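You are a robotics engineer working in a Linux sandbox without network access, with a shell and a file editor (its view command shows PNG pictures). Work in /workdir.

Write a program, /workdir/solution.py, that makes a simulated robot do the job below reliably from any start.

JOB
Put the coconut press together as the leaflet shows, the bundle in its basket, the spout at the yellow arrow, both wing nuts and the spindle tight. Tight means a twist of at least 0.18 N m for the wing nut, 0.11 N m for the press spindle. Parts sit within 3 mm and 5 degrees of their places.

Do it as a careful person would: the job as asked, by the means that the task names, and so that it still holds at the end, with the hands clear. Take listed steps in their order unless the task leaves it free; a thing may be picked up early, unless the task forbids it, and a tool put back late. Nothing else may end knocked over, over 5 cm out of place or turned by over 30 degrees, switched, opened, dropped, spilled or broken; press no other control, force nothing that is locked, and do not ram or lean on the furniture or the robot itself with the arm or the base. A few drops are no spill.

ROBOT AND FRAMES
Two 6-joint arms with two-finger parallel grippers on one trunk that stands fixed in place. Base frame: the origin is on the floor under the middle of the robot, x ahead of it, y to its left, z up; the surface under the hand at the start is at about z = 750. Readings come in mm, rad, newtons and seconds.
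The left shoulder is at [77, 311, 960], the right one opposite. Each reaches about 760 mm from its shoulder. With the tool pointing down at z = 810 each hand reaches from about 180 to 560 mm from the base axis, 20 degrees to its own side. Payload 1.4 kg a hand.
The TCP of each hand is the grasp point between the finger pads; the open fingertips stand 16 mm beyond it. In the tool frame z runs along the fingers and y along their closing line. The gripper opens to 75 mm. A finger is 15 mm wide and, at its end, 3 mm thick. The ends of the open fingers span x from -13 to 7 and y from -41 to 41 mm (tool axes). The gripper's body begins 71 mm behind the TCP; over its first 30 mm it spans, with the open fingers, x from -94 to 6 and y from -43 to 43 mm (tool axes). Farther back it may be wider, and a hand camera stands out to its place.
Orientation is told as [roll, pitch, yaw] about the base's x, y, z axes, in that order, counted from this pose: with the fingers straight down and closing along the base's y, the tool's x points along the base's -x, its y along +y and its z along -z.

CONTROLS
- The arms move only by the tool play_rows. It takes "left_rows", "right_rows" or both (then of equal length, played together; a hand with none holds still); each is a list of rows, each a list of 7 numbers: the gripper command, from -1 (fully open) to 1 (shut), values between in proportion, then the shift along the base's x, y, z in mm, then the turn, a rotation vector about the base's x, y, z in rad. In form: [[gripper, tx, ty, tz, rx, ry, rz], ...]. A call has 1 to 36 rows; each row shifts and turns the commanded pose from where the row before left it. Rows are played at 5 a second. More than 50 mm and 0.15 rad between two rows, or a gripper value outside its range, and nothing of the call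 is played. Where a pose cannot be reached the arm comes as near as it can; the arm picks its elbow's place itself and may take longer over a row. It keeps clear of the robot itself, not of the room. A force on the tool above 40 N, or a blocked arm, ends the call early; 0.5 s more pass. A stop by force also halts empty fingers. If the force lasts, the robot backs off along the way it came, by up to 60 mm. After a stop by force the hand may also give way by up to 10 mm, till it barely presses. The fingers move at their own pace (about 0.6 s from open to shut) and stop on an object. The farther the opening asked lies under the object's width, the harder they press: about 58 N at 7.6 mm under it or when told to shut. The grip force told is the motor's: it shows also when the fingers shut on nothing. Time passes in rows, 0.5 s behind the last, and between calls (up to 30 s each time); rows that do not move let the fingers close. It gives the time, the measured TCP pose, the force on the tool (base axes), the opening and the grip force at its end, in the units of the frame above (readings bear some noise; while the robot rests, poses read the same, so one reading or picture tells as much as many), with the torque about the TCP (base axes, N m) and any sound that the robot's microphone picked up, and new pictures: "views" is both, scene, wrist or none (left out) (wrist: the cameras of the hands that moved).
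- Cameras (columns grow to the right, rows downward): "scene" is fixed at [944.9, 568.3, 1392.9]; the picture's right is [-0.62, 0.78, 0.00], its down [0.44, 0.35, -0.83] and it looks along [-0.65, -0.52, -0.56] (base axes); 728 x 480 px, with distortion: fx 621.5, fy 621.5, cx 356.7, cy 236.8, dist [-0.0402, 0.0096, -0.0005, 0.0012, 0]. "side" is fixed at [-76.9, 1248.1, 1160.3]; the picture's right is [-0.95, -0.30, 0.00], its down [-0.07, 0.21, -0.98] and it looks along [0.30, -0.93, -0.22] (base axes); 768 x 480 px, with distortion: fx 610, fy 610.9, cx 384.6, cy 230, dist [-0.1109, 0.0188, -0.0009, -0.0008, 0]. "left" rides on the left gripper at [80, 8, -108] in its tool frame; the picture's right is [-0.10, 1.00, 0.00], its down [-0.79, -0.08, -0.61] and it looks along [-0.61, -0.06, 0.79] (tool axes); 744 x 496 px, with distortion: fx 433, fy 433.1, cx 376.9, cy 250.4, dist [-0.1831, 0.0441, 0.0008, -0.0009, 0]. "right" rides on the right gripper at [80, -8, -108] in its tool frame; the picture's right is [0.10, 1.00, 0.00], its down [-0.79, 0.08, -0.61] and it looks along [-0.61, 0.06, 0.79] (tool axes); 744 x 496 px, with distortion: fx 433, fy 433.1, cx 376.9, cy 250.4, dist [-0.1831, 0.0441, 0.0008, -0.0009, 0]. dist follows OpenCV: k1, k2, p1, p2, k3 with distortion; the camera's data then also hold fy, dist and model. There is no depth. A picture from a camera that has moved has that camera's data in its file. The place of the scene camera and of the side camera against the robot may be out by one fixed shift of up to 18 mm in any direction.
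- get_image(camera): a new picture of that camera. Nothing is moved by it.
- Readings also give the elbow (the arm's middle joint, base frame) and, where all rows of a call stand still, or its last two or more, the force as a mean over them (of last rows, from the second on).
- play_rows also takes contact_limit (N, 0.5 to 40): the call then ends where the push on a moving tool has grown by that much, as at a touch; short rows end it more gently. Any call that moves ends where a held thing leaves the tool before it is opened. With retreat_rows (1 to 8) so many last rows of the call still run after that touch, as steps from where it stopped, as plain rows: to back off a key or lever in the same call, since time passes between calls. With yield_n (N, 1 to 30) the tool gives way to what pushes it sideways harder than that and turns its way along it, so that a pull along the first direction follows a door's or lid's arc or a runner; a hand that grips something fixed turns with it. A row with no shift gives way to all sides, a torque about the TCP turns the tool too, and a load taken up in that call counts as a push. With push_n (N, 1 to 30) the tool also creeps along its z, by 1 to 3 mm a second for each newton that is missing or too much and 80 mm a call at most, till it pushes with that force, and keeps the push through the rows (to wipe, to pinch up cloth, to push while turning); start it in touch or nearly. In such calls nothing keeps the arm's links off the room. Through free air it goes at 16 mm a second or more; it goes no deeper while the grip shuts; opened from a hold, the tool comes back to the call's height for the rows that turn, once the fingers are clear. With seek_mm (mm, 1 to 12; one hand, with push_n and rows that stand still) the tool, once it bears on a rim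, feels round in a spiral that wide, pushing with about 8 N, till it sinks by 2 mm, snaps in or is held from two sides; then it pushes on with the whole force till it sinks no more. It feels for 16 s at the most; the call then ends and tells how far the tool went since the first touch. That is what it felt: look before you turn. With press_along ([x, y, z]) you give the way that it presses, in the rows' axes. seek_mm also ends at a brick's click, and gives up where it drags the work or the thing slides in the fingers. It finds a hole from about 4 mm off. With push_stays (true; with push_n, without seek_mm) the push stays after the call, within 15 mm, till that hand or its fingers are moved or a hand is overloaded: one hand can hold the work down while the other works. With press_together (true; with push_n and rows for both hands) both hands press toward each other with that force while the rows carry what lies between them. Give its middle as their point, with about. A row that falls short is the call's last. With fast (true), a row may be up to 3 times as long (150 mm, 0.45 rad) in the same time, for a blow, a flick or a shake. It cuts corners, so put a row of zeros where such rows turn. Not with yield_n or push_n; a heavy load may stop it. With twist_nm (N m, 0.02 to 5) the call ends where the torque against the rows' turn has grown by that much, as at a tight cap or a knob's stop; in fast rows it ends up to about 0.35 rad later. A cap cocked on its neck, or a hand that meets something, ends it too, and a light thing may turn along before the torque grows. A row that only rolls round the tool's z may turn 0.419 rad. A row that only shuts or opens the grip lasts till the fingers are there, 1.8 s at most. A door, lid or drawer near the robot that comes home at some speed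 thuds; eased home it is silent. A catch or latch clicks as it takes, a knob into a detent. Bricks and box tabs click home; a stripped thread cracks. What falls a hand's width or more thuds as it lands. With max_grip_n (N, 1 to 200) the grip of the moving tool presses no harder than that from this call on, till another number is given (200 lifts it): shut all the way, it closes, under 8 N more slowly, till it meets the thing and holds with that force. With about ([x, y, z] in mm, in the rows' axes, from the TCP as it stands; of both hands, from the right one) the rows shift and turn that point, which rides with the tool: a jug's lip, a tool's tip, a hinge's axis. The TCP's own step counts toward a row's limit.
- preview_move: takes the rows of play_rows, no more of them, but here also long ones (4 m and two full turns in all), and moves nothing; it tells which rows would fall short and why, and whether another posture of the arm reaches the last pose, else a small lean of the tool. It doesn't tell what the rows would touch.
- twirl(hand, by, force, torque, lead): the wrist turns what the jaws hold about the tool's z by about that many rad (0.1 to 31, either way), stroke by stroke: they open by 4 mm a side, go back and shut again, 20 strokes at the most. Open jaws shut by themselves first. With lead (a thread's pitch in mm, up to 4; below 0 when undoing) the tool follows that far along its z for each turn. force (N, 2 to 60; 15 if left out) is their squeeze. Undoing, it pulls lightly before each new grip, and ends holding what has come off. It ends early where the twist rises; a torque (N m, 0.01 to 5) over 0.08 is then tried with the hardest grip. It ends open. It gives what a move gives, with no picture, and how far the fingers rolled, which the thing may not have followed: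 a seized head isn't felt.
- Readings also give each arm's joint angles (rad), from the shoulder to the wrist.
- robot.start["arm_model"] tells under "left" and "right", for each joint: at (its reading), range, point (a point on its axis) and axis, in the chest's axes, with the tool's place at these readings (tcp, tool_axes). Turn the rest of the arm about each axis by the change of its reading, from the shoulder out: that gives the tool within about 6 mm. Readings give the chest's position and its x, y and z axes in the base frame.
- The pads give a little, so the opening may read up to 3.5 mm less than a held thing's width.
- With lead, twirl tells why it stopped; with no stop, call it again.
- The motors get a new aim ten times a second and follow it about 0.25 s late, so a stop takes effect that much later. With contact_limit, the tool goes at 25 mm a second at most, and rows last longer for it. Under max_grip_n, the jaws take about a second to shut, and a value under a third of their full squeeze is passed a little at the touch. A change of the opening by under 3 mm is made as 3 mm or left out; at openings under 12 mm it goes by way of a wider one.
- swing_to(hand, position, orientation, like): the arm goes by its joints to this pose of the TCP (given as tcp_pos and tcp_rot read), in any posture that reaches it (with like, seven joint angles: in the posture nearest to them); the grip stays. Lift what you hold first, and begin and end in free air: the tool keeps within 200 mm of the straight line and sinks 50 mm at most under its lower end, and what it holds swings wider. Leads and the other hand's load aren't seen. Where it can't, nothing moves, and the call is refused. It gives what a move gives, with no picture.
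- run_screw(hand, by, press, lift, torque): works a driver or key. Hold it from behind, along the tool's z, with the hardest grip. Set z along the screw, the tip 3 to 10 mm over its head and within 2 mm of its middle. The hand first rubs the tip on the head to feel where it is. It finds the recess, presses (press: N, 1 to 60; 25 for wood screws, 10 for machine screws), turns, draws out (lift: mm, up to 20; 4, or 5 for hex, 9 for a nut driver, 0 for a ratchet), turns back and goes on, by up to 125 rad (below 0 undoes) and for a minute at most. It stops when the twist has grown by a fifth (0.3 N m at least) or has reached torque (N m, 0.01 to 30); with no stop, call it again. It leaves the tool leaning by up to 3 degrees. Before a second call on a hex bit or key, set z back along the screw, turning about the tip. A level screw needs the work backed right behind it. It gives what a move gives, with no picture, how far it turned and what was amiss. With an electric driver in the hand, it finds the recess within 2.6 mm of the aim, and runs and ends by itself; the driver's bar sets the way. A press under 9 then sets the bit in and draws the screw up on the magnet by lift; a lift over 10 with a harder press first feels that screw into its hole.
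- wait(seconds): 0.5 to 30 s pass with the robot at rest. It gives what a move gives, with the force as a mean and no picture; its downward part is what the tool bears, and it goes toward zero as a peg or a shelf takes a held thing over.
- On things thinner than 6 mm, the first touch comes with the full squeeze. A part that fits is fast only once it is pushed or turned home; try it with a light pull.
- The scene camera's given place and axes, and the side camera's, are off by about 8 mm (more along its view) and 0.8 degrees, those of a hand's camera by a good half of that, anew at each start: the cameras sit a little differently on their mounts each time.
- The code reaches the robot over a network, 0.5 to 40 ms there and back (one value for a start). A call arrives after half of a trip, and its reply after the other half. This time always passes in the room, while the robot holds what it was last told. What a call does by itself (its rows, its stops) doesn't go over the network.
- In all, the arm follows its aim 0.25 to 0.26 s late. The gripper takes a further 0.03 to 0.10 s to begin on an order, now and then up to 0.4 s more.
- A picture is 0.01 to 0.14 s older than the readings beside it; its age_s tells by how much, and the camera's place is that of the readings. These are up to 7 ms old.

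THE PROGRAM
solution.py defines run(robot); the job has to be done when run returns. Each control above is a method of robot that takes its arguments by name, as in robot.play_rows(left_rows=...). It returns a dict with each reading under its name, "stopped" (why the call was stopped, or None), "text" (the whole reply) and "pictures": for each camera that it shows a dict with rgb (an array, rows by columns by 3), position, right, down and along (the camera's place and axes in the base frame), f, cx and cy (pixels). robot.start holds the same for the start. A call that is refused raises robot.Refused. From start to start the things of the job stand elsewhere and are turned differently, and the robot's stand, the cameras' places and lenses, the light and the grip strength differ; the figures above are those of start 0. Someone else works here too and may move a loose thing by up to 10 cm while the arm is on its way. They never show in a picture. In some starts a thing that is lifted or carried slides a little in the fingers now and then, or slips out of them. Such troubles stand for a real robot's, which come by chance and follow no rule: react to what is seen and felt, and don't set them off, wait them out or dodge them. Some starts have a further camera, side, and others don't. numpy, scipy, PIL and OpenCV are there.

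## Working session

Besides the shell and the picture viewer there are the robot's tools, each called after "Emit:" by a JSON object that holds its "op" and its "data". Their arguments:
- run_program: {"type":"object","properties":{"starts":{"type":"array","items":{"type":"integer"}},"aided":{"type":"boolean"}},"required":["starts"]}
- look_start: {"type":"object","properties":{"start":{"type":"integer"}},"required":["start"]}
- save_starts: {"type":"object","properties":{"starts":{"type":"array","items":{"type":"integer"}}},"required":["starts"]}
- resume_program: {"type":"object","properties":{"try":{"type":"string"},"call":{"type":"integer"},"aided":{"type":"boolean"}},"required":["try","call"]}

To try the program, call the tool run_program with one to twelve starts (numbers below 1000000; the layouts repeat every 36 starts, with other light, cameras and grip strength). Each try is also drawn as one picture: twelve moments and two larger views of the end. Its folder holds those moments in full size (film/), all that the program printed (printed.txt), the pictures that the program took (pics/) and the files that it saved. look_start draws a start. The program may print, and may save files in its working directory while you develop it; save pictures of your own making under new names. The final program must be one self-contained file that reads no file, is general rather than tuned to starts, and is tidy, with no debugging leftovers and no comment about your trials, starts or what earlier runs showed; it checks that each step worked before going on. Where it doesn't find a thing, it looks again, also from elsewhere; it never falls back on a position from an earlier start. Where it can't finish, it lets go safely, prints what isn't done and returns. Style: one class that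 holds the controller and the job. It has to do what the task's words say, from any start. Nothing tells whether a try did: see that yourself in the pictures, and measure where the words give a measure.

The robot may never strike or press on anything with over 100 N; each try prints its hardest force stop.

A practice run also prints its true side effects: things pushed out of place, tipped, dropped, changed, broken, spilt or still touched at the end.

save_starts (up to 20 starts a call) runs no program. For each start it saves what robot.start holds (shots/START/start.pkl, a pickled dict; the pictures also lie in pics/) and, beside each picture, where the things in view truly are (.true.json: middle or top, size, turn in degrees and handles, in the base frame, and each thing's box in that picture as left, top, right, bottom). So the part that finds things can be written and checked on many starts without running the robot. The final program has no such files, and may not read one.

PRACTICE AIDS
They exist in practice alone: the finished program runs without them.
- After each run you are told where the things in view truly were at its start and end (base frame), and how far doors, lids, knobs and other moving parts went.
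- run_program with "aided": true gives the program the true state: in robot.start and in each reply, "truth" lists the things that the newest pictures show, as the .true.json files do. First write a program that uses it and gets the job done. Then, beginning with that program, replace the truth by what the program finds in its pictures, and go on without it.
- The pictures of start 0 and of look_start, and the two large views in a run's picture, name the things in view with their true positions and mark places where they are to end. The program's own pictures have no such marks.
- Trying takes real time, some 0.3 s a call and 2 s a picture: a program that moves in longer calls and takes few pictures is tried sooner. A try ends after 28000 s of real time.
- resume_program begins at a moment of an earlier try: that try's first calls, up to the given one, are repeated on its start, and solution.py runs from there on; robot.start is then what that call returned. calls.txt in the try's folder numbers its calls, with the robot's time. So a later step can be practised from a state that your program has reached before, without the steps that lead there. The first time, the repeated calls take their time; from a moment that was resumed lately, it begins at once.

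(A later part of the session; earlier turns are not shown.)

```bash
cd /workdir; cat src/a_geom.py src/b_edges.py
```

```text
from contextlib import suppress
from itertools import accumulate, product
from types import SimpleNamespace as Record

import cv2
import numpy as np
from scipy.linalg import block_diag
from scipy.spatial import ConvexHull
from scipy.spatial.transform import Rotation

norm = np.linalg.norm
X, Y, Z = np.eye(3)


# ---------------------------------------------------------------- poses (4 x 4, mm and rad)

def unit(v):
    return v / np.maximum(norm(v, axis=-1, keepdims=True), 1e-9)


def turn(vector):
    return Rotation.from_rotvec(np.reshape(vector, (-1, 3))).as_matrix().reshape(np.shape(vector) + (3,))


def turn_of(matrix):
    return Rotation.from_matrix(matrix).as_rotvec()


def pose(at=(0, 0, 0), axes=np.eye(3)):
    at, axes = np.asarray(at, float), np.asarray(axes, float)
    T = np.zeros(np.broadcast_shapes(at.shape[:-1], axes.shape[:-2]) + (4, 4))
    T[..., :3, :3], T[..., :3, 3], T[..., 3, 3] = axes, at, 1
    return T


def spun(vector):
    return pose(axes=turn(vector))


def inverse(T):
    return np.linalg.inv(T)


def carry(T, points):
    """Points taken along by a pose, or by each of many poses."""
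    return np.asarray(points, float) @ np.swapaxes(T[..., :3, :3], -1, -2) + (T[..., None, :3, 3] if T.ndim > 2
                                                                              else T[:3, 3])


def nudged(T, step):
    """T shifted by step[:3] and turned about its own origin by step[3:], both in the outer axes."""
    return pose(T[:3, 3] + step[..., :3], turn(step[..., 3:]) @ T[:3, :3])


def step_between(A, B):
    return np.r_[B[:3, 3] - A[:3, 3], turn_of(B[:3, :3] @ A[:3, :3].T)]


def turn_onto(a, b):
    """The shortest turn that takes direction a to direction b."""
    return unit(np.cross(a, b)) * np.arctan2(norm(np.cross(a, b)), a @ b)


def wrapped(angle):
    return (angle + np.pi) % (2 * np.pi) - np.pi


def yaw_of(T):
    return np.arctan2(T[1, 0], T[0, 0])


def lean_of(T):
    return np.arccos(np.clip(T[2, 2], -1, 1))


def lever(arm):
    """Turns the step of a pose into the step of a point that rides on it at the end of this arm."""
    return np.block([[np.eye(3), np.cross(arm, np.eye(3))], [np.zeros((3, 3)), np.eye(3)]])


def raised(T, height):
    return pose(np.multiply.outer(height, Z)) @ T


def about_z(angles):
    return spun(np.multiply.outer(angles, Z))


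def circle(count):
    return np.arange(count) * 2 * np.pi / count


def between(knots, where):
    """Rows on the straight lines from knot to knot; where counts in knots."""
    return np.stack([np.interp(where, np.arange(len(knots)), column) for column in np.transpose(knots)], -1)


# ---------------------------------------------------------------- solids

def drum(radius, low, high, paint, bore=0., top=None, at=np.eye(4)):
    """A cylinder or cone along z, x^2 + y^2 <= a + b z + c z^2; with a bore it has a wall of even thickness."""
    slope = 0. if top is None else (top - radius) / (high - low)
    start, wall = radius - slope * low, radius - bore if bore else 0.
    return Record(kind='drum', paint=paint, at=at, back=inverse(at), low=low, high=high, wall=wall, slope=slope,
                  start=start, quadrics=[(r * r, 2 * r * slope, slope ** 2) for r in (start, start - wall)])


def ball(radius, middle, paint):
    return Record(kind='ball', paint=paint, at=pose(middle), back=inverse(pose(middle)), low=-radius, high=radius,
                  wall=0., quadrics=[(radius ** 2, 0., -1.)])


def hull(corners, paint, rounding=0.):
    corners = np.array(corners, float)
    mesh = ConvexHull(corners)
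    planes = mesh.equations
    creases = [corners[np.delete(mesh.simplices[i], k)] for i, around in enumerate(mesh.neighbors)
               for k, j in enumerate(around) if i < j and planes[i, :3] @ planes[j, :3] < .94]
    return Record(kind='hull', paint=paint, corners=corners, creases=np.array(creases), rounding=rounding,
                  planes=planes[np.unique(planes.round(3) + 0., axis=0, return_index=True)[1]])


def block(xs, ys, zs, paint, rounding=0.):
    return hull([(x, y, z) for x in xs for y in ys for z in zs], paint, rounding)


def telltale(solid):
    """Marks a solid that has to be seen to know a thing and its heading."""
    solid.telltale = True
    return solid


def distance(solid, points):
    """Signed distance from the points to a solid; beside a hull's edges it errs on the short side."""
    if solid.kind == 'hull':
        return (points @ solid.planes[:, :3].T + solid.planes[:, 3]).max(-1)
    p = carry(solid.back, points)
    if solid.kind == 'ball':
        return norm(p, axis=-1) - solid.high
    r, z = np.hypot(p[..., 0], p[..., 1]), p[..., 2]
    across = r - solid.start - solid.slope * np.clip(z, solid.low, solid.high)
    if solid.wall:
        across = np.maximum(across, -across - solid.wall)
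    along = np.maximum(solid.low - z, z - solid.high)
    return np.minimum(np.maximum(across, along), 0) + np.hypot(np.maximum(across, 0), np.maximum(along, 0))


def first_hit(solid, eye, rays):
    """How far each unit ray from the eye goes before it meets the solid (inf if it does not)."""
    with np.errstate(divide='ignore', invalid='ignore'):
        if solid.kind == 'hull':
            rate = rays @ solid.planes[:, :3].T
            t = -(solid.planes[:, :3] @ eye + solid.planes[:, 3]) / rate
            enter, leave = np.where(rate < 0, t, -np.inf).max(1), np.where(rate >= 0, t, np.inf).min(1)
            return np.where((enter < leave) & (enter > 0), enter, np.inf)
        e, d = carry(solid.back, eye), rays @ solid.back[:3, :3].T
        t0, t1 = (solid.low - e[2]) / d[:, 2], (solid.high - e[2]) / d[:, 2]
        enter, leave = np.maximum(np.minimum(t0, t1), 0), np.maximum(t0, t1)
        terms = [(d[:, 0] ** 2 + d[:, 1] ** 2 - c * d[:, 2] ** 2, d[:, :2] @ e[:2] - (b / 2 + c * e[2]) * d[:, 2],
                  e[:2] @ e[:2] - a - b * e[2] - c * e[2] ** 2) for a, b, c in solid.quadrics]
        A, B, C = terms[0]
        t = np.where((A * enter + 2 * B) * enter + C <= 0, enter, (-B - np.sqrt(B * B - A * C)) / A)
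        good = t >= enter
        if solid.wall:
            A, B, C = terms[1]
            t = np.where((A * t + 2 * B) * t + C < 0, (np.sqrt(B * B - A * C) - B) / A, t)
            good &= t >= enter
        return np.where(good & (t <= leave), t, np.inf)


def along_lines(lines, spacing):
    """Points and tangents along straight lines given by their two ends."""
    span = lines[:, 1] - lines[:, 0]
    counts = np.maximum(np.round(norm(span, axis=1) / spacing), 1).astype(int)
    which = np.repeat(np.arange(len(lines)), counts)
    share = (np.arange(len(which)) - (np.cumsum(counts) - counts)[which] + .5) / counts[which]
    return lines[which, 0] + share[:, None] * span[which], unit(span)[which]


def along_circle(radius, z, spacing):
    angles = circle(max(int(2 * np.pi * radius / spacing), 8))
    c, s = np.cos(angles), np.sin(angles)
    return np.stack([radius * c, radius * s, z + 0 * c], 1), np.stack([-s, c, 0 * c], 1)


def contour(solid, eye, spacing):
    """Points and tangents of a solid's creases and of its outline as seen from the eye."""
    if solid.kind == 'hull':
        return along_lines(solid.creases, spacing)
    e = carry(solid.back, eye)
    if solid.kind == 'ball':
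        ahead = solid.high ** 2 / norm(e)
        frame = solid.at @ spun(turn_onto(Z, unit(e)))
        pieces = [along_circle(np.sqrt(max(solid.high ** 2 - ahead ** 2, 0)), ahead, spacing)]
    else:
        frame = solid.at
        ends = [(solid.start + solid.slope * z, z) for z in (solid.low, solid.high)]
        pieces = [along_circle(r, z, spacing) for outer, z in ends for r in {outer, outer - solid.wall} if r > 1]
        cosine = (solid.start + solid.slope * e[2]) / max(np.hypot(e[0], e[1]), 1e-6)
        if abs(cosine) < 1:
            sides = np.arctan2(e[1], e[0]) + np.arccos(cosine) * np.array([1, -1])
            pieces.append(along_lines(np.array([[(r * np.cos(a), r * np.sin(a), z) for r, z in ends]
                                                for a in sides]), spacing))
    points, tangents = (np.concatenate(part) for part in zip(*pieces))
    return carry(frame, points), tangents @ frame[:3, :3].T


def thinned(points, spacing):
    return points[np.unique(np.round(points / spacing), axis=0, return_index=True)[1]]


def shape(solids, **more):
    """Solids that make one rigid thing, with points on its skin and a box and a ball that bound it."""
    eyes = carry(about_z(circle(6)), [[900., 100., 300.]])[:, 0]
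    points = np.vstack([contour(solid, eye, 4)[0] for solid in solids for eye in eyes])
    middle = (points.min(0) + points.max(0)) / 2
    return Record(solids=solids, middle=middle, half=np.ptp(points, axis=0) / 2, skin=thinned(points, 9),
                  radius=norm(points - middle, axis=1).max() + 3, **more)


def cast(bodies, eye, rays):
    """Range and paint of what each ray meets first among the bodies, which are pairs of a pose and a shape."""
    ranges, paints = np.full(len(rays), np.inf), np.full(len(rays), '', 'U8')
    for T, body in bodies:
        toward = carry(T, body.middle) - eye
        rows = np.flatnonzero(toward @ toward - (rays @ toward) ** 2 < body.radius ** 2)
        if len(rows):
            local_eye, local_rays = carry(inverse(T), eye), rays[rows] @ T[:3, :3]
            for solid in body.solids:
                t = first_hit(solid, local_eye, local_rays)
                nearer = t < ranges[rows]
                ranges[rows[nearer]], paints[rows[nearer]] = t[nearer], solid.paint
    return ranges, paints


def clearance(bodies, points, radii=0., most=30.):
    """For each set of balls (the last axis but one of points), the room between them and the bodies."""
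    room = np.broadcast_to(most + radii, points.shape[:-1]).flatten()
    flat = points.reshape(-1, 3)
    low, high = flat.min(0, initial=np.inf), flat.max(0, initial=-np.inf)
    for T, body in bodies:
        middle = carry(T, body.middle)
        if norm(middle - np.clip(middle, low, high)) < body.radius + most + np.max(radii):
            local = carry(inverse(T), flat)
            x, y, z = (np.abs(local - body.middle) - body.half).T
            rows = np.flatnonzero((x < room) & (y < room) & (z < room))
            if len(rows):
                room[rows] = np.min([room[rows]] + [distance(solid, local[rows]) for solid in body.solids], 0)
    return (room.reshape(points.shape[:-1]) - radii).min(-1)


# ---------------------------------------------------------------- cameras

def to_pixels(lens, points):
    """Pixels of points given in the camera's frame; what is behind it lands far outside the picture."""
    fx, fy, cx, cy, k1, k2, p1, p2, k3 = lens
    depth = np.maximum(points[..., 2], 1e-3)
    x, y = np.clip(points[..., 0] / depth, -3, 3), np.clip(points[..., 1] / depth, -3, 3)
    rr = np.minimum(x * x + y * y, 2.2)
    gain = 1 + rr * (k1 + rr * (k2 + rr * k3))
    return np.stack([fx * (x * gain + 2 * p1 * x * y + p2 * (rr + 2 * x * x)) + cx,
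                     fy * (y * gain + 2 * p2 * x * y + p1 * (rr + 2 * y * y)) + cy], -1)


def to_rays(lens, pixels):
    pixels = np.asarray(pixels, float)
    rays = np.concatenate([(pixels - lens[2:4]) / lens[:2], np.ones(pixels.shape[:-1] + (1,))], -1)
    for _ in range(12):
        rays[..., :2] += (pixels - to_pixels(lens, rays)) / lens[:2]
    return unit(rays)


def lens_of(picture):
    return np.r_[picture['f'], picture.get('fy', picture['f']), picture['cx'], picture['cy'],
                 picture.get('dist', np.zeros(5))]


def told_pose(picture):
    axes = np.array([picture['right'], picture['down'], picture['along']]).T
    return pose(picture['position'], turn(turn_of(axes)))


def sample(image, pixels):
    flat = np.asarray(pixels, np.float32).reshape(-1, 2)
    padded = np.resize(flat, (-(-len(flat) // 512), 512, 2))
    values = cv2.remap(image, padded, None, cv2.INTER_LINEAR, borderMode=cv2.BORDER_REPLICATE)
    return values.reshape((-1,) + image.shape[2:])[:len(flat)].reshape(np.shape(pixels)[:-1] + image.shape[2:])


# ---------------------------------------------------------------- matching edges in pictures

def ramp(value, low, high):
    return np.clip((value - low) / (high - low), 0, 1)


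def paint_share(paint, rgb):
    """How much (0 to 1) the colours look like a paint."""
    r, g, b = np.moveaxis(np.log(rgb + 8), -1, 0)
    if paint == 'green':
        return ramp(g - r, .03, .22)
    if paint == 'brass':
        return ramp(g - b - 1.3 * np.abs(r - g), .15, .42)
    if paint == 'red':
        return ramp(r - g - 1.2 * np.abs(g - b), .12, .45)
    if paint == 'black':
        return ramp(-np.maximum(r, g), -5., -4.55) * ramp(-np.abs(r - g + .05), -.27, -.18)
    if paint == 'pale':
        return ramp(-np.abs(r - g), -.175, -.1) * ramp(g, 4.2, 4.7)
    return np.ones(r.shape)


def prepare(picture, arm):
    """A picture of a hand's camera with its lens and its colour gradients; what is lightest is taken to be white."""
    rgb = cv2.GaussianBlur(np.asarray(picture['rgb'], np.float32), (0, 0), .7)
    colours = rgb[::8, ::8].reshape(-1, 3) + 1
    red, green, _ = colours[colours.sum(1) >= np.percentile(colours.sum(1), 85)].T
    arm.tints.append(np.median(red / green))
    rgb[..., 0] *= 1.025 / np.median(arm.tints)
    return Record(picture=picture, arm=arm, rgb=rgb, lens=lens_of(picture), size=np.array(rgb.shape[1::-1]),
                  dx=cv2.Sobel(rgb, -1, 1, 0, scale=1 / 8), dy=cv2.Sobel(rgb, -1, 0, 1, scale=1 / 8))


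def in_picture(view, pixels, margin=3):
    return ((pixels > margin) & (pixels < view.size - 1 - margin)).all(-1)


def project_edges(view, camera, T, points, tangents):
    """Pixels and normals of edge points, and how far they move along these per step of their pose T."""
    world = carry(T, points)
    local = carry(inverse(camera), world)
    pixels = to_pixels(view.lens, local)
    rates = (to_pixels(view.lens, local[:, None] + .05 * camera[:3, :3]) - pixels[:, None]) / .05
    heading = np.einsum('ni,nij->nj', tangents @ T[:3, :3].T, rates)
    normals = unit(heading[:, ::-1] * [1, -1])
    pull = np.einsum('nij,nj->ni', rates, normals)
    return Record(world=world, tangents=tangents, pixels=pixels, normals=normals, length=norm(heading, axis=1),
                  rates=np.hstack([pull, np.cross(world - T[:3, 3], pull)]))


def subset(record, chosen):
    return Record(**{name: value[chosen] for name, value in vars(record).items()})


def edge_candidates(view, edges, reach):
    """For each edge point, the offsets along its normal at which the picture has a fitting edge, and their worth."""
    steps = np.arange(-reach - 2, reach + 3)
    spots = edges.pixels[:, None] + steps[:, None] * edges.normals[:, None]
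    aside = 1.5 * edges.normals[:, None, ::-1] * [1, -1]
    dx, dy = ((sample(d, spots) + sample(d, spots + aside) + sample(d, spots - aside)) / 3 for d in (view.dx, view.dy))
    nx, ny = edges.normals.T[:, :, None, None]
    rgb = sample(view.rgb, spots)
    rise = dx * nx + dy * ny
    size, skew = (norm(d - .55 * d.mean(-1, keepdims=True), axis=-1) for d in (rise, dx * ny - dy * nx))
    clean = np.maximum(size - skew, 0)
    worth = clean ** 2 / (clean ** 2 + (1.2 + rgb.mean(-1) / 70) ** 2)
    for paint in set(edges.paint) - {'steel'}:
        rows = edges.paint == paint
        if paint in ('shade', 'black'):
            worth[rows] *= np.where(rise[rows].sum(-1) > 0, 1, .1)
        if paint != 'shade':
            share = paint_share(paint, rgb[rows])
            inside = np.maximum(np.roll(share, 2, 1), np.roll(share, 3, 1))
            outside = np.minimum(np.roll(share, -2, 1), np.roll(share, -3, 1))
            worth[rows] *= (.15 + .85 * inside) * (1 - (.3 if paint == 'black' else .7) * outside)
    left, middle, right = size[:, 1:-3], size[:, 2:-2], size[:, 3:-1]
    worth = worth[:, 2:-2] * ((middle > left) & (middle >= right))
    worth *= np.minimum(1, 1.6 * middle / (cv2.dilate(size, np.ones((1, 9)))[:, 2:-2] + 1e-6))
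    offsets = steps[2:-2] + np.clip((right - left) / np.maximum(4 * middle - 2 * left - 2 * right, 1e-6), -.5, .5)
    best = np.argsort(-worth, axis=1)[:, :3 + reach // 6]
    return np.take_along_axis(offsets, best, 1), np.take_along_axis(worth, best, 1)


DICE = np.random.default_rng(0).normal(size=(1200, 7)) * (np.arange(1200) > 0)[:, None]


def match_edges(view, edges, spread, mean=np.zeros(6), reach=None):
    """The step of a pose (a priori mean, with covariance spread) that lays its edges on those of the picture.

    A seventh unknown lets outlines look a little fatter or thinner than they are."""
    values, vectors = np.linalg.eigh(spread)
    root = vectors * np.sqrt(np.maximum(values, 1e-12))
    rates = np.hstack([edges.rates @ root, .2 * edges.outline[:, None]])
    shift = edges.rates @ mean
    blur = np.percentile(norm(rates, axis=1), 80)
    start = np.r_[np.linalg.solve(root, -mean), 0]
    wide = reach is None
    offsets, worth = edge_candidates(view, edges, int(np.clip(3 * blur + 3, 4, 60)) if wide else reach)
    offsets = offsets - shift[:, None]
    weight = edges.weight * min(1, 60 / edges.weight.sum())

    def nearest(guesses, width):
        miss = offsets - (guesses @ rates.T)[..., None]
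        vote = worth * np.exp(-.5 * np.minimum((miss / width) ** 2, 50))
        pick = vote.argmax(-1)[..., None]
        return np.take_along_axis(miss, pick, -1)[..., 0], np.take_along_axis(vote, pick, -1)[..., 0]

    def refine(guesses, first_width):
        for width in np.r_[first_width, np.geomspace(first_width, .8, 8)]:
            miss, vote = nearest(guesses, width)
            pull = vote * weight * edges.trust / (.55 * width) ** 2
            normal = np.swapaxes(pull[..., None] * rates, 1, 2) @ rates + np.eye(7)
            guesses = guesses + np.linalg.solve(normal, ((pull * miss) @ rates - guesses)[..., None])[..., 0]
        best = np.argmax(nearest(guesses, 1.2)[1] @ weight - .12 * (guesses ** 2).sum(1))
        return guesses[best], normal[best]

    guess, scatter = start, 1.2 * np.eye(7)
    for _ in range(2 if wide and blur > .8 else 0):
        width = max(1.5, .2 * np.percentile(norm(rates @ scatter, axis=1), 80))
        throws = guess + DICE @ scatter.T
        grid = np.arange(-64, 65)
        table = (worth[..., None] * np.exp(-.5 * np.minimum(((offsets[..., None] - grid) / width) ** 2, 50))).max(1)
        cells = np.clip(np.round(throws @ rates.T), -64, 64).astype(int) + 64
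        merit = table[np.arange(len(table)), cells] @ weight - .12 * (throws ** 2).sum(1)
        guess, normal = refine(np.vstack([guess, throws[np.argsort(-merit)[:14]]]), width)
        scatter = np.linalg.cholesky(np.linalg.inv(.5 * np.eye(7) + normal / 200))
    guess = refine(guess[None], 1.5)[0]
    miss, vote = (a[0] for a in nearest(guess[None], 1.))
    step = mean + root @ guess[:6]
    full = np.hstack([edges.rates, rates[:, 6:]])
    pull = vote * weight * edges.trust / .45 ** 2
    normal = full.T @ (pull[:, None] * full)
    vector = full.T @ (pull * (miss + full @ np.r_[step, guess[6]]))
    fat = normal[:6, 6] / (normal[6, 6] + 1)
    return Record(step=step, match=vote @ weight / weight.sum(), votes=vote, misses=miss,
                  surprise=norm(guess), information=normal[:6, :6] - np.outer(fat, normal[6, :6]),
                  vector=vector[:6] - fat * vector[6])


def visible_edges(view, camera, T, body, others=(), most=400):
    """The edge points of a body that the camera should see; the normals of outline points point outward."""
    eye = camera[:3, 3]
    scale = norm(carry(T, body.middle) - eye) / view.lens[0]
    pieces = [contour(solid, carry(inverse(T), eye), max(3.5 * scale, 1.2)) for solid in body.solids]
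    points, tangents = (np.concatenate(part) for part in zip(*pieces))
    edges = project_edges(view, camera, T, points, tangents)
    counts = [len(piece[0]) for piece in pieces]
    for name in ('paint', 'rounding', 'telltale'):
        setattr(edges, name, np.repeat([getattr(solid, name, False) for solid in body.solids], counts))
    share = np.cumsum(np.minimum(edges.length * scale, 1))
    edges = subset(edges, in_picture(view, edges.pixels) & (np.diff(np.floor(share), prepend=-1) > 0))
    away = norm(edges.world - eye, axis=1)
    aside = edges.rates[:, :3] / np.maximum(norm(edges.rates[:, :3], axis=1, keepdims=True) ** 2, 1e-9)
    rays = unit(np.vstack([edges.world + k * aside for k in (0, 1, -1)]) - eye)
    ranges, paints = (a.reshape(3, -1) for a in cast([(T, body), *others], eye, rays))
    behind = ranges - away
    edges.outline = (behind[1:].max(0) > 4 + 6 * scale) * 1.
    side = np.where(behind[1] >= behind[2], 1., -1.)
    own = paints == edges.paint
    side = np.where((edges.outline == 0) & (own[1] != own[2]), np.where(own[2], 1., -1.), side)
    shaded = np.zeros(paints.shape, bool)
    if 'green' in edges.paint:
        above = carry(inverse(T), eye + np.minimum(ranges, 1e4).reshape(-1, 1) * rays + .1 * Z)
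        clear = np.min([distance(solid, above) for solid in body.solids if solid.paint == 'green'], 0)
        shaded = (paints == 'green') & (clear.reshape(3, -1) < .05)
        side = np.where((edges.outline == 0) & own[1] & own[2] & (shaded[1] != shaded[2]), 2. * shaded[2] - 1, side)
    edges.normals, edges.rates = edges.normals * side[:, None], edges.rates * side[:, None]
    inset = edges.outline * edges.rounding * (np.abs(unit(aside) @ T[:3, :3]).sum(1) - 1)
    edges.pixels = edges.pixels - (inset * norm(edges.rates[:, :3], axis=1))[:, None] * edges.normals
    distinct = np.where(side > 0, paints[1], paints[2]) != edges.paint
    wall = np.where(side > 0, shaded[2], shaded[1]) & (edges.paint == 'green')
    glare = (edges.paint == 'brass') & (rays[:len(away), 2] < -.93)
    edges.paint = np.where(wall, 'shade', np.where(distinct & ~glare, edges.paint, 'steel'))
    edges.trust = np.where(wall, .15, np.where(edges.outline > 0, 1., .4))
    edges.weight = np.select([wall, distinct, edges.outline > 0], [.4, 1., .7], body.creases)
    seen = np.flatnonzero((behind[0] > -.6) & (behind[1:].min(0) > -4 - 6 * scale) & (edges.weight > 0))
    return subset(edges, seen[np.unique(np.linspace(0, len(seen) - 1, min(most, len(seen))).astype(int))])


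def fit_shape(view, camera, T, body, spread, others=()):
    """The pose near T at which a body's edges lie on those of the picture; None if too little of it is in view.

    Its margin is positive if enough edges of every direction have been found."""
    found, reach, fit = T, None, None
    for _ in range(4):
        edges = visible_edges(view, camera, found, body, others)
        if len(edges.weight) < 25:
            return None
        fit = match_edges(view, edges, spread, step_between(found, T), reach)
        fit.vector = fit.vector + fit.information @ step_between(T, found)
        fit.T, fit.edges = nudged(found, fit.step), edges
        moved = np.abs(edges.rates @ fit.step).max()
        if moved < 1.5:
            break
        found, reach = fit.T, None if moved > 8 else 4
    fit.telltale = fit.votes[edges.telltale].sum() / (edges.telltale.sum() + 3)
    fit.shown = min(1., edges.weight.sum() / 50)
    facing = edges.weight * (about_z(circle(12)[:6])[:, :2, 0] @ edges.normals.T) ** 4
    weakest = np.min((facing @ fit.votes + 3 * fit.match) / (facing.sum(1) + 3))
    fit.margin = min(fit.match, 2 * weakest) - body.match - .25 * (1 - fit.shown)
    return fit
```

```bash
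cd /workdir; cat src/c_hand.py src/d_parts.py src/e_search.py
```

```text
# ---------------------------------------------------------------- the hand

FINGER_FRONT = [(6.6, 24.94, -61.4), (6.6, 24.85, -54.4), (6.6, 8.52, -15.4), (6.6, 6.76, -9.4), (6.6, 5.07, .6),
                (6.6, 3.67, 8.6), (6.6, 2.3, 15.1)]
FINGER_BACK = [(-2.6, 0, 15.6), (-7.8, -.15, 10.6), (-17.1, 0, .6), (-44.3, 1.8, -29.4), (-52.2, 2.4, -37.4)]
FINGER_END = [(6.1, 2.2, 15.1), (6.1, .6, 15.1)]
FINGER_CUTS = [(16, -3, 2.8), (-15, -31.5, 8.6), (-38, -53, 18.4), (-54, -94, 25.3), (-71, -94, 25.3)]  # z, back, thick


def finger(side):
    cuts = [[(x, side * y, z) for x in (7, back) for y in (0, thick)] for z, back, thick in FINGER_CUTS]
    return shape([hull(a + b, 'black') for a, b in zip(cuts, cuts[1:])])


FINGERS = {side: finger(side) for side in (1, -1)}
PALM = shape([block((-94, 7), (-44, 44), (-90, -62), 'black'), block((-92, -60), (-17, 17), (-114, -90), 'black'),
              drum(30, -200, -90, 'black', at=pose([-44, 0, 0]))])


def hand_bodies(tool, opening):
    return [(tool, PALM)] + [(tool @ pose([0, side * opening / 2, 0]), FINGERS[side]) for side in (1, -1)]


def finger_edges(view, mount, opening):
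    """The outlines of a hand's fingers in its own camera, with their rates for a step of the camera's mount."""
    lines = np.array([pair for chain in (FINGER_FRONT, FINGER_BACK, FINGER_END) for pair in zip(chain, chain[1:])])
    points, tangents = along_lines(lines + [0, opening / 2, 0], 1.5)
    points, tangents = np.vstack([points, points * [1, -1, 1]]), np.vstack([-tangents, tangents * [1, -1, 1]])
    edges = project_edges(view, mount, pose(mount[:3, 3]), points - mount[:3, 3], tangents)
    edges.rates = -edges.rates
    edges.paint = np.full(len(points), 'black')
    edges.outline = edges.weight = edges.trust = np.ones(len(points))
    return subset(edges, in_picture(view, edges.pixels) & (edges.pixels[:, 1] < .85 * view.size[1]))


def hand_balls(opening):
    """Middles (tool frame) and radii of balls that cover the hand with its camera and wrist, with a margin."""
    cuts = between(FINGER_CUTS, [0, .2, .45, .7, 1, 1.4, 1.8, 2.3, 2.7])
    balls = [(x, side * (opening / 2 + y), z, (16 - z) / 16) for z, back, thick in cuts for side in (1, -1)
             for x in np.linspace(7, back, 2 + int(-back / 13)) for y in (0, thick)]
    balls += [(x, y, -73, 21) for x in (-4, -30, -56, -82) for y in np.linspace(-1, 1, 5) * max(32, opening / 2 + 12)]
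    balls += [(-44, 0, z, 37) for z in (-105, -135, -166, -195)] + [(x, 0, -118, 16) for x in (5, 25, 45, 65)]
    balls = np.array(balls + [(89, 0, -120, 32)], float)
    return balls[:, :3], balls[:, 3]


# ---------------------------------------------------------------- the arm

DOWN = np.diag([-1., 1., -1.])
UPPER_ARM, FOREARM, WRIST_LINK, WRIST_TO_TCP = 264., np.array([245., 0, 60]), 74.05, np.array([-43.95, 0, -166.3])
STRAIGHT = np.arctan2(FOREARM[2], FOREARM[0])
LOWEST = np.array([-2.2, -1.2, STRAIGHT + .25, -1.5, .35, -2.03])
HIGHEST = np.array([1.7, 2., 3., 1.5, 2.8, 2.03])
FRICTION = np.array([3., 9., 8., 5., 6.5, 5.5]) / 1000  # rad by which each joint trails its aim
STIFFNESS = np.array([80., 80., 80., 40., 12., 10.])  # N m per rad
LINK_MASSES = [(1, 1.47, (0, 0, 132)), (2, .98, (122, 0, 30)), (3, .47, (50, 0, -44)), (4, .4, (0, 0, 0)),
               (5, .55, (-3, 0, -85))]
LINK_SHAPES = {1: shape([drum(40, -30, 300, 'black')]), 2: shape([block((0, 280), (-36, 36), (20, 95), 'black')]),
               3: shape([block((0, 95), (-32, 32), (-106, 30), 'black')])}
LINK_BALLS = {2: [(x, 0, 60) for x in (0, 60, 120, 180, 245)], 3: [(62, 0, -74), (55, 0, -15)]}
LINK_RADIUS = 55.
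CAMERA = shape([ball(22, (89, 0, -120), 'black'), block((-20, 80), (-10, 10), (-126, -110), 'black')])
HAND_SPACE = shape([block((-115, 125), (-75, 75), (-230, -40), 'black')])
TRUNK = shape([block((-60, 162), (-432, 432), (790, 862), 'black'), drum(45, 860, 1700, 'black', at=pose([-25, 0, 0]))]
              + [drum(52, 860, 1000, 'black', at=pose([60, y, 0])) for y in (300, -300)])


def shoulder(side):
    return np.array([60., 300 * side, 960])


def joint_axes(side):
    return np.array([-side * Z, Y, Y, Y, side * X, side * Z])


def link_poses(side, q):
    """The frames behind the six joints and that of the tool, for one posture or many."""
    q = np.asarray(q) - np.array([0, 0, 1, 1, 1, 0]) * np.pi / 2
    places = [shoulder(side), 20 * X, UPPER_ARM * Z, FOREARM, -WRIST_LINK * Z, 0 * Z]
    frames = [np.eye(4)]
    for joint, (place, axis) in enumerate(zip(places, joint_axes(side))):
        frames.append(frames[-1] @ pose(place, turn(q[..., joint, None] * axis)))
    return frames[1:] + [frames[-1] @ pose(WRIST_TO_TCP, DOWN)]


def tool_pose(side, q):
    return link_poses(side, q)[-1]


def posture(side, T):
    """The joint angles for tool poses; beyond reach, the elbow is given as overstretched."""
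    axes = T[..., :3, :3] @ DOWN
    wrist = T[..., :3, 3] - axes @ WRIST_TO_TCP - shoulder(side)
    bearing = np.arctan2(wrist[..., 1], wrist[..., 0])
    c, s = np.cos(bearing)[..., None], np.sin(bearing)[..., None]
    ahead, across = c * axes[..., 0, :] + s * axes[..., 1, :], c * axes[..., 1, :] - s * axes[..., 0, :]
    pitch = np.arctan2(ahead[..., 2], axes[..., 2, 2])
    x = np.hypot(wrist[..., 0], wrist[..., 1]) - 20 + WRIST_LINK * np.sin(pitch)
    z = wrist[..., 2] + WRIST_LINK * np.cos(pitch)
    fore = norm(FOREARM)
    elbow = np.arccos(np.clip((x * x + z * z - UPPER_ARM ** 2 - fore ** 2) / (2 * UPPER_ARM * fore), -1, 1))
    lean = np.arctan2(x, z) - np.arctan2(fore * np.sin(elbow), UPPER_ARM + fore * np.cos(elbow))
    return np.stack([-side * bearing, lean, elbow + STRAIGHT, pitch - lean - elbow - STRAIGHT + np.pi,
                     np.pi / 2 - side * np.arcsin(np.clip(across[..., 2], -1, 1)),
                     side * np.arctan2(across[..., 0], across[..., 1])], -1)


def leeway(q):
    """How far (rad) a posture is from the nearest joint limit."""
    return np.minimum(q - LOWEST, HIGHEST - q).min(-1)


def arm_statics(side, q):
    """The step of the tool per turn of each joint (a row each), and the torque (N m) of the arm's weight on it."""
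    frames = np.stack(link_poses(side, q), -3)
    joints, tcp = frames[..., :6, :3, 3], frames[..., 6:, :3, 3]
    axes = np.einsum('...jab,jb->...ja', frames[..., :6, :3, :3], joint_axes(side))
    torque = sum((np.arange(6) <= link) * np.cross(axes, frames[..., [link], :3, :] @ [*at, 1] - joints)[..., 2] * mass
                 for link, mass, at in LINK_MASSES)
    return np.concatenate([np.cross(axes, tcp - joints), axes], -1), torque * -9.81e-3


def told_tool(reply, hand):
    return pose(reply[hand + '_tcp_pos'], Rotation.from_euler('xyz', reply[hand + '_tcp_rot']).as_matrix() @ DOWN)


# ---------------------------------------------------------------- the things (origin: middle of the underside)

TABLE, BOARD = 750., 8.
ROD_X, ROD_TOP, BASE_TOP, TUBE_LENGTH, BEAM_HEIGHT, BUSH_TOP, BAR_HEIGHT = 85.2, 161., 14., 114., 18., 23.7, 70.
ALONG_X, ALONG_Y = spun(Y * np.pi / 2), spun(-X * np.pi / 2)
RODS = pose([[ROD_X, 0, 0], [-ROD_X, 0, 0]])
FLAT = np.array([1., 1, 0, 0, 0, 1])


def part(solids, ways=1, mass=0., holds=(), leans=((0, 0),), freedom=np.ones(6), rough=.15, creases=.5, match=.36,
         squeeze=60., level=TABLE + .75 * BOARD):
    """A shape that looks the same in so many ways about z (0: in all), and may rest at these leans about x and y.

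    Each hold is a point between the pads, the closing line, the width there and its worth."""
    body = shape(solids, ways=ways, mass=mass, freedom=freedom, rough=rough, creases=creases, match=match,
                 squeeze=squeeze, level=level, holds=holds, grips=None, sketches=None,
                 marked=any(hasattr(solid, 'telltale') for solid in solids))
    rests = spun(np.radians([(*lean, 0) for lean in leans]))
    body.rests = raised(rests, -carry(rests, body.skin)[..., 2].min(1) * np.any(leans, 1))
    return body


def columns(rows, names):
    return Record(**dict(zip(names.split(), map(np.array, zip(*rows)))))


def grips_of(body):
    """The tool poses, in a part's frame, from which the fingers can take it."""
    if body.grips is None:
        found = []
        for point, closing, width, worth in body.holds:
            level = spun(turn_onto(Y, unit(np.array(closing, float)))) @ spun(np.outer(circle(30), Y))
            axes = np.vstack([level, level @ about_z(np.pi)])
            if body.ways == 0 or point[1] > 45:
                axes = (about_z(circle(24))[:, None] @ pose(point) @ axes).reshape(-1, 4, 4)
            else:
                axes = pose(point) @ axes
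            opening = min(width + (14 if width < 10 else 20), 75)
            for pad, firmness in (((1.5, 0, 10.5), .8), ((-1.5, 0, 3), 1.)):
                tools = axes @ pose(-np.array(pad))
                middles, radii = hand_balls(opening)
                free = clearance([(np.eye(4), body)], carry(tools, middles), radii) > 1.5
                found += [(T, width, opening, worth * firmness) for T in tools[free]]
        body.grips = columns(found, 'tool width opening worth')
    return body.grips


def about_pads(vector):
    return pose(7 * Z, turn(vector)) @ pose(-7 * Z)


def slanted(grips, slant):
    """The grips with their closing lines askew; a thing so taken lays itself against the pads."""
    return Record(**{**vars(grips), 'tool': grips.tool @ about_pads(slant)}, slant=np.tile(slant, (len(grips.tool), 1)))


def distrust(body, grip):
    """Lowers the worth of a grip that has failed, and of those like it."""
    change = body.grips.tool - grip.tool
    body.grips.worth[(norm(change[:, :3, 3], axis=1) < 12) & (norm(change[:, :3, 2], axis=1) < .45)] *= .5


ARROW = ((0, -73.5), (12.4, -62), (-12.4, -62))
BASE = part([block((-105, 105), (-75, 75), (3.5, BASE_TOP), 'green', 1.5),
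             telltale(hull([(x, y, z) for x, y in ARROW for z in (13, 14.2)], 'brass'))]
            + [drum(5, 12, ROD_TOP - 1, 'steel', at=rod) for rod in RODS]
            + [drum(5, ROD_TOP - 1, ROD_TOP, 'steel', top=4, at=rod) for rod in RODS]
            + [drum(3.3, low, high, 'steel', top=top, at=pin) for pin in about_z(circle(4)) @ pose([46.1, 46.1, 0])
               for low, high, top in ((14, 20.2, None), (20.2, 22.7, .5))], freedom=FLAT, match=.33,
            level=TABLE, holds=[((x, 0, 112), Y, 10, 1.) for x in (ROD_X, -ROD_X)])
PAN = part([drum(60.4, 1, 2, 'steel'), drum(60.4, 2, 24, 'steel', bore=59.2, top=63.9),
            drum(45, 2, 9, 'steel', top=43.1),
            telltale(drum(5.8, -89, -61, 'steel', bore=4.8, at=pose(9 * Z) @ ALONG_Y))],
           mass=.15, holds=[((0, 59.2, 10.5), Y - .2 * Z, 4, 1.), ((0, 59.6, 13.5), Y - .25 * Z, 4, .7)])
BASKET = part([drum(48.5, 3, 72, 'steel', bore=47.3)] + [drum(49.7, z, z + 6, 'steel', bore=46.5) for z in (0, 69)],
              ways=0, mass=.15, holds=[((0, 48, 66), Y, 3.3, 1.)], leans=[(0, 0), (90, 0)], rough=.22, creases=.35)
BUNDLE = part([drum(21, 0, 6, 'pale', top=27.3), drum(27.3, 6, 44.5, 'pale'), drum(27.3, 44.5, 49, 'pale', top=22),
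               telltale(drum(8.5, 50, 51, 'red', bore=5.8))], ways=0, mass=.08, leans=[(0, 0), (90, 0)],
              holds=[((0, 0, 40), Y, 55, 1.), ((0, 0, 43), Y, 55, .6)], rough=1., creases=0., match=.27, squeeze=15.)
PLATE = part([drum(45, 1.5, 6, 'steel'), drum(15.7, 6, 11, 'steel', top=12), drum(12, 11, 50, 'steel'),
              drum(12, 50, 51, 'steel', top=11)], ways=0, mass=.2, holds=[((0, 0, 39), Y, 24, 1.)],
             leans=[(0, 0), (55, 0)])
TUBE = part([drum(9.8, 0, TUBE_LENGTH, 'black', bore=5.9)], ways=0, mass=.05, leans=[(0, 0), (90, 0)], match=.45,
            holds=[((0, 0, 102), Y, 19.6, 1.), ((0, 0, 84), Y, 19.6, 1.)])
BEAM = part([block((-105, 105), (-16, 16), (0, BEAM_HEIGHT), 'green', 1.),
             telltale(drum(14.1, BEAM_HEIGHT, BUSH_TOP, 'brass', bore=9.8))]
            + [drum(5.75, -.1, BEAM_HEIGHT + .1, 'black', at=rod) for rod in RODS], ways=2, mass=.3,
            holds=[((x, 0, 10), Y, 32, 1 - abs(x) / 60) for x in (0, 25, -25)] + [((30, 0, 9), Z, 18, .3)],
            leans=[(0, 0), (90, 0)])
WING = ((9, 1), (16.5, 4.6), (25, 14.2), (23.6, 23), (14.4, 22.9), (9, 11.6))
NUT = part([drum(10.1, 0, 12.8, 'brass', bore=6)]
           + [telltale(hull([(side * x, y, z) for x, z in WING for y in (-1.8, 1.8)], 'brass')) for side in (1, -1)],
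           ways=2, mass=.03, match=.4, leans=[(0, 0), (35, 0), (0, 35), (90, 0), (127, 0)],
           holds=[((0, 0, 9), Y, 20, 1.), ((0, 0, 16), X, 49.5, .6)]
           + [((0, y, 6.4), Z, 12.8, .5) for y in (7.5, -7.5)])
SPINDLE = part([drum(7.8, 0, 58, 'steel'), drum(12, 58, 79.5, 'steel'),
                drum(4.9, -43, 43, 'steel', at=pose(BAR_HEIGHT * Z) @ ALONG_X)]
               + [telltale(ball(9.2, (x, 0, BAR_HEIGHT), 'red')) for x in (48, -48)],
               ways=2, mass=.2, leans=[(86, 0), (0, 0)],
               holds=[((0, 0, BAR_HEIGHT), Y, 24, 1.)] + [((x, 0, BAR_HEIGHT), Z, 9.8, .6) for x in (25, -25)]
               + [((0, 0, z), X, 15.6, worth) for z, worth in ((41, .9), (33, .6), (23, .4), (12, .3))])
TRAY = part([block((-155, 155), (-135, 135), (1.5, BOARD), 'pale', 1.)], ways=2, freedom=FLAT, rough=1.5, creases=0.,
            level=TABLE)
SOCKET = part([drum(16, 0, 30, 'pale', bore=8.6)], ways=0, freedom=FLAT, rough=.4, level=TABLE + BOARD)
THINGS = {'base': BASE, 'first board': TRAY, 'second board': TRAY, 'pan': PAN, 'basket': BASKET, 'bundle': BUNDLE,
          'plate': PLATE, 'first tube': TUBE, 'second tube': TUBE, 'beam': BEAM, 'spindle': SPINDLE,
          'first nut': NUT, 'second nut': NUT, 'socket': SOCKET}

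# Space to keep out of: all that may stand on the bench before it has been surveyed; the leaflet and what lies beyond
# the bench's ends, counted from between the boards; the peg on which a tube stands.
UNSURVEYED = shape([block((170, 1000), (-900, 900), (TABLE, TABLE + 220), 'pale')]
                   + [block((-300, 1000), (560 * side, 900 * side), (TABLE, 1600), 'pale') for side in (1, -1)])
SURROUNDINGS = shape([hull([(x, y, z) for x, z in ((214, 0), (420, 0), (350, 270)) for y in (-280, 280)], 'pale')]
                     + [block((-700, 700), ends, (0, 900), 'pale') for ends in ((-900, -635), (720, 900))])
PEG = shape([drum(6, 0, 22, 'steel')])


def guides_of(body):
    """The points of a part that have to meet their places when it is fitted."""
    return RODS[:, :3, 3] if body is BEAM else np.zeros((1, 3))


def threaded(body, pitch, opening, catch, holds):
    """Adds a thread, and grips about the axis with the hand at several leans and slants.

    Each hold is a height, the width there, its worth and the hand's bearings in degrees. On the round hub the fingers
    may slide as far as the bearing catch, where they meet the wings or the bar: that is the grip's play."""
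    found = [(pose(height * Z, Rotation.from_euler('ZXY', [bearing + half, slant, -lean]).as_matrix() @ DOWN)
              @ pose([-1.5, 0, -10.5]), width, opening, worth * (.4 if slant else 1),
              (bearing - np.radians(catch)) * (width < 30))
             for height, width, worth, bearings in holds for bearing in np.radians(bearings) for half in (0, np.pi)
             for lean, slant in [*product((.2, .4, .6, .72, .82, .95), [0]), *product((.4, .6, .8), (-.2, .2))]]
    body.pitch, body.twists = pitch, columns(found, 'tool width opening worth play')


threaded(NUT, 1.5, 62, -35, [(9.5, 20, 1., [0]), (9.5, 20, .8, [-15, 15]), (9.5, 20, .5, [-28, 28]),
                             (16, 49.5, .9, [90]), (16, 49.5, .7, [83, 97])])
threaded(SPINDLE, 3., 40, -55, [(BAR_HEIGHT + 5, 24, 1., np.arange(-45, 46, 15)),
                                (BAR_HEIGHT + 11, 24, .4, [70, 90, 110])])


def job_step(name, x, z, hovers, within, slack=(2.5, 2.5), lean=.07, drop=0., tight=0., torque=0.):
    """A part, where it comes to rest on the base, the heights over that at which it is lined up, and how closely.

    In its place it may be seen off by slack (mm sideways and upward) and lean (rad). If the fingers cannot follow
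    it all the way, it is let go higher by drop, and the heights count from there.
    A threaded part then runs down to the height tight, and is turned till the hand feels this torque (N m)."""
    ways = THINGS[name].ways if THINGS[name].ways and not torque else 12
    return Record(name=name, seats=pose([x, 0, z]) @ about_z(circle(ways)), hovers=hovers, within=within, slack=slack,
                  lean=lean, drop=drop, tight=tight, torque=torque)


STEPS = [job_step('pan', 0, 15, [12], .8), job_step('basket', 0, 18.7, [24], .8, (3, 3.5)),
         job_step('bundle', 0, 25, [68, 0], 1., (5, 9), lean=.3, drop=5), job_step('plate', 0, 76, [21], .7, (3, 4)),
         job_step('first tube', ROD_X, 14.5, [150.5], .5, (4.5, 6)),
         job_step('second tube', -ROD_X, 14.5, [150.5], .5, (4.5, 6)),
         job_step('beam', 0, 128.7, [36.3], .6, (3, 4)),
         job_step('first nut', ROD_X, 155.5, [9.5], .5, lean=.25, tight=147, torque=.42),
         job_step('second nut', -ROD_X, 155.5, [9.5], .5, lean=.25, tight=147, torque=.42),
         job_step('spindle', 0, 150, [7], .6, (2.8, 1.5), lean=.15, tight=131, torque=.36)]


# ---------------------------------------------------------------- searching a picture for a thing

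PAINTS = np.array(['black', 'brass', 'green', 'pale', 'red', 'shade', 'steel'])
SIGHTS = unit(thinned(unit(np.mgrid[-9:9:18j, -9:9:18j, -9:9:18j].reshape(3, -1).T), .27))


def poise(body, T):
    """The cosine of the angle by which a body is tipped from the way it usually rests."""
    return T[..., 2, :3] @ body.rests[0, 2, :3]


def has_fallen(body, T):
    return poise(body, T) < .7


def sketches_of(body, view):
    """The edge points of a body as seen from each of the SIGHTS."""
    if body.sketches is None:
        found = []
        for sight in SIGHTS:
            camera = pose(body.middle + 420 * sight, turn(turn_onto(Z, -sight)))
            edges = visible_edges(view, camera, np.eye(4), body)
            shares = np.cumsum(edges.weight / edges.weight.sum() + .25 * edges.telltale / (edges.telltale.sum() + 3))
            edges = subset(edges, np.searchsorted(shares, (np.arange(56) + .5) / 56 * shares[-1]))
            found.append((edges.world, edges.tangents, np.searchsorted(PAINTS, edges.paint)))
        body.sketches = Record(**dict(zip(('points', 'tangents', 'paint'), map(np.array, zip(*found)))))
    return body.sketches


def chart(view, camera, blinds):
    """Maps of a picture: the distance to an edge of each of 8 directions, the borders of each paint, what is free."""
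    dx, dy = (d - .55 * d.mean(-1, keepdims=True) for d in (view.dx, view.dy))
    doubled = cv2.GaussianBlur(np.stack([(dx * dx - dy * dy).sum(-1), 2 * (dx * dy).sum(-1)], -1), (0, 0), .7) @ [1, 1j]
    slope = 100 * np.sqrt(doubled) / (1.2 + view.rgb.mean(-1) / 70)
    edges = cv2.Canny(slope.real.astype(np.int16), slope.imag.astype(np.int16), 70, 140, L2gradient=True) > 0
    gaps = [cv2.distanceTransform(np.uint8(~(edges & (np.abs(wrapped(np.angle(doubled) - angle)) < .65))),
                                  cv2.DIST_L2, 3) for angle in circle(8)]
    around = np.ones((7, 7))
    borders = [cv2.dilate(cv2.dilate(share, around) * (1 - .8 * cv2.erode(share, around) * (share.min() < 1)), around)
               for share in (np.float32(paint_share(paint, view.rgb)) for paint in PAINTS)]
    grid = np.stack(np.meshgrid(*(np.arange(1.5, size, 4) for size in view.size)), -1)
    eye, rays = camera[:3, 3], to_rays(view.lens, grid.reshape(-1, 2)) @ camera[:3, :3].T
    ranges = (TABLE - eye[2]) / np.minimum(rays[:, 2], -.01)
    free = (cast(blinds, eye, rays)[0] > ranges) & (ranges < 700)
    free = cv2.resize(np.uint8(free.reshape(grid.shape[:2])), tuple(view.size), interpolation=cv2.INTER_NEAREST)
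    free = cv2.erode(free, around, borderValue=0) > 0
    return Record(gaps=np.array(gaps), borders=np.array(borders), free=free, spots=np.argwhere(edges & free))


def search(view, camera, maps, body, dice, count=12000):
    """The likeliest poses of a body at rest on the bench: throws that put one of its edge points on an edge of
    the picture, of which the best are improved by trial."""
    sketches, eye = sketches_of(body, view), camera[:3, 3]

    def sketch(T, toward_eye):
        return subset(sketches, (np.einsum('nij,ni->nj', T[:, :3, :3], toward_eye) @ SIGHTS.T).argmax(1))

    def merit(T, width):
        edges, seen = sketch(T, eye - carry(T, [body.middle])[:, 0]), inverse(camera) @ T
        points, tangents = carry(seen, edges.points), edges.tangents @ np.swapaxes(seen[:, :3, :3], 1, 2)
        x, y = np.moveaxis(np.clip(to_pixels(view.lens, points) + .5, 0, view.size - 1).astype(int), -1, 0)
        heading = tangents * points[..., 2:] - points * tangents[..., 2:]
        way = np.round(np.arctan2(heading[..., 1], heading[..., 0]) * 8 / np.pi).astype(int)
        along, across = (1 / (1 + (maps.gaps[(way + k) % 8, y, x] / width) ** 2) for k in (4, 0))
        votes = (along - .35 * across) * (.1 + maps.borders[edges.paint, y, x])
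        return np.where(maps.free[y, x], votes, .2).mean(1) - .08 * has_fallen(body, T)

    def throws(paint, count):
        odds = maps.borders[paint][tuple(maps.spots.T)].astype(float) ** 3 + 1e-9
        rays = to_rays(view.lens, dice.choice(maps.spots, count, p=odds / odds.sum())[:, ::-1]) @ camera[:3, :3].T
        rests = body.rests[dice.integers(len(body.rests), size=count) * dice.integers(2, size=count)]
        T = about_z(dice.uniform(0, 2 * np.pi, count)) @ rests
        edges = sketch(T, -rays)
        chosen = ((edges.paint == paint) + dice.random(edges.paint.shape)).argmax(1)
        points = carry(T, edges.points[np.arange(count), chosen, None])[:, 0]
        ranges = (body.level + points[:, 2] - eye[2]) / rays[:, 2]
        return pose(eye + ranges[:, None] * rays - points) @ T

    def best(T, width, spacing, most):
        merits = np.concatenate([merit(some, width) for some in np.array_split(T, len(T) // 1500 + 1)])
        order = np.argsort(-merits)
        marks = np.hstack([carry(T[order], [body.middle])[:, 0] / spacing, 1.2 * T[order, 2, :3]])
        return T[order[np.sort(np.unique(np.round(marks), axis=0, return_index=True)[1])[:most]]]

    if len(maps.spots) == 0:
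        return []
    paints, least = np.unique(sketches.paint), 1.2 + body.radius / 70
    T = best(np.vstack([throws(paint, count // len(paints)) for paint in paints]), 2.5 * least, 12, 30)
    for size in (3, 2, 1.3, .8):
        shifts = dice.normal(size=(60, len(T), 3)) * size * least * (np.arange(60) > 0)[:, None, None]
        yaws = shifts[..., 2] * 1.5 / body.radius
        yaws[36:], shifts[36:] = yaws[36:] / 3 + circle(24)[:, None], shifts[36:] / 3
        pivots = np.where(T[:, 2, 2:3] > .9, T[:, :3, 3], carry(T, [body.middle])[:, 0])
        trials = pose(pivots + shifts * [1, 1, 0]) @ about_z(yaws) @ pose(-pivots) @ T
        merits = merit(trials.reshape(-1, 4, 4), least * max(1, .6 * size)).reshape(60, -1)
        T = trials[merits.argmax(0), np.arange(len(T))]
    T = best(T, least, 20, 6)
    return zip(T, merit(T, least))
```

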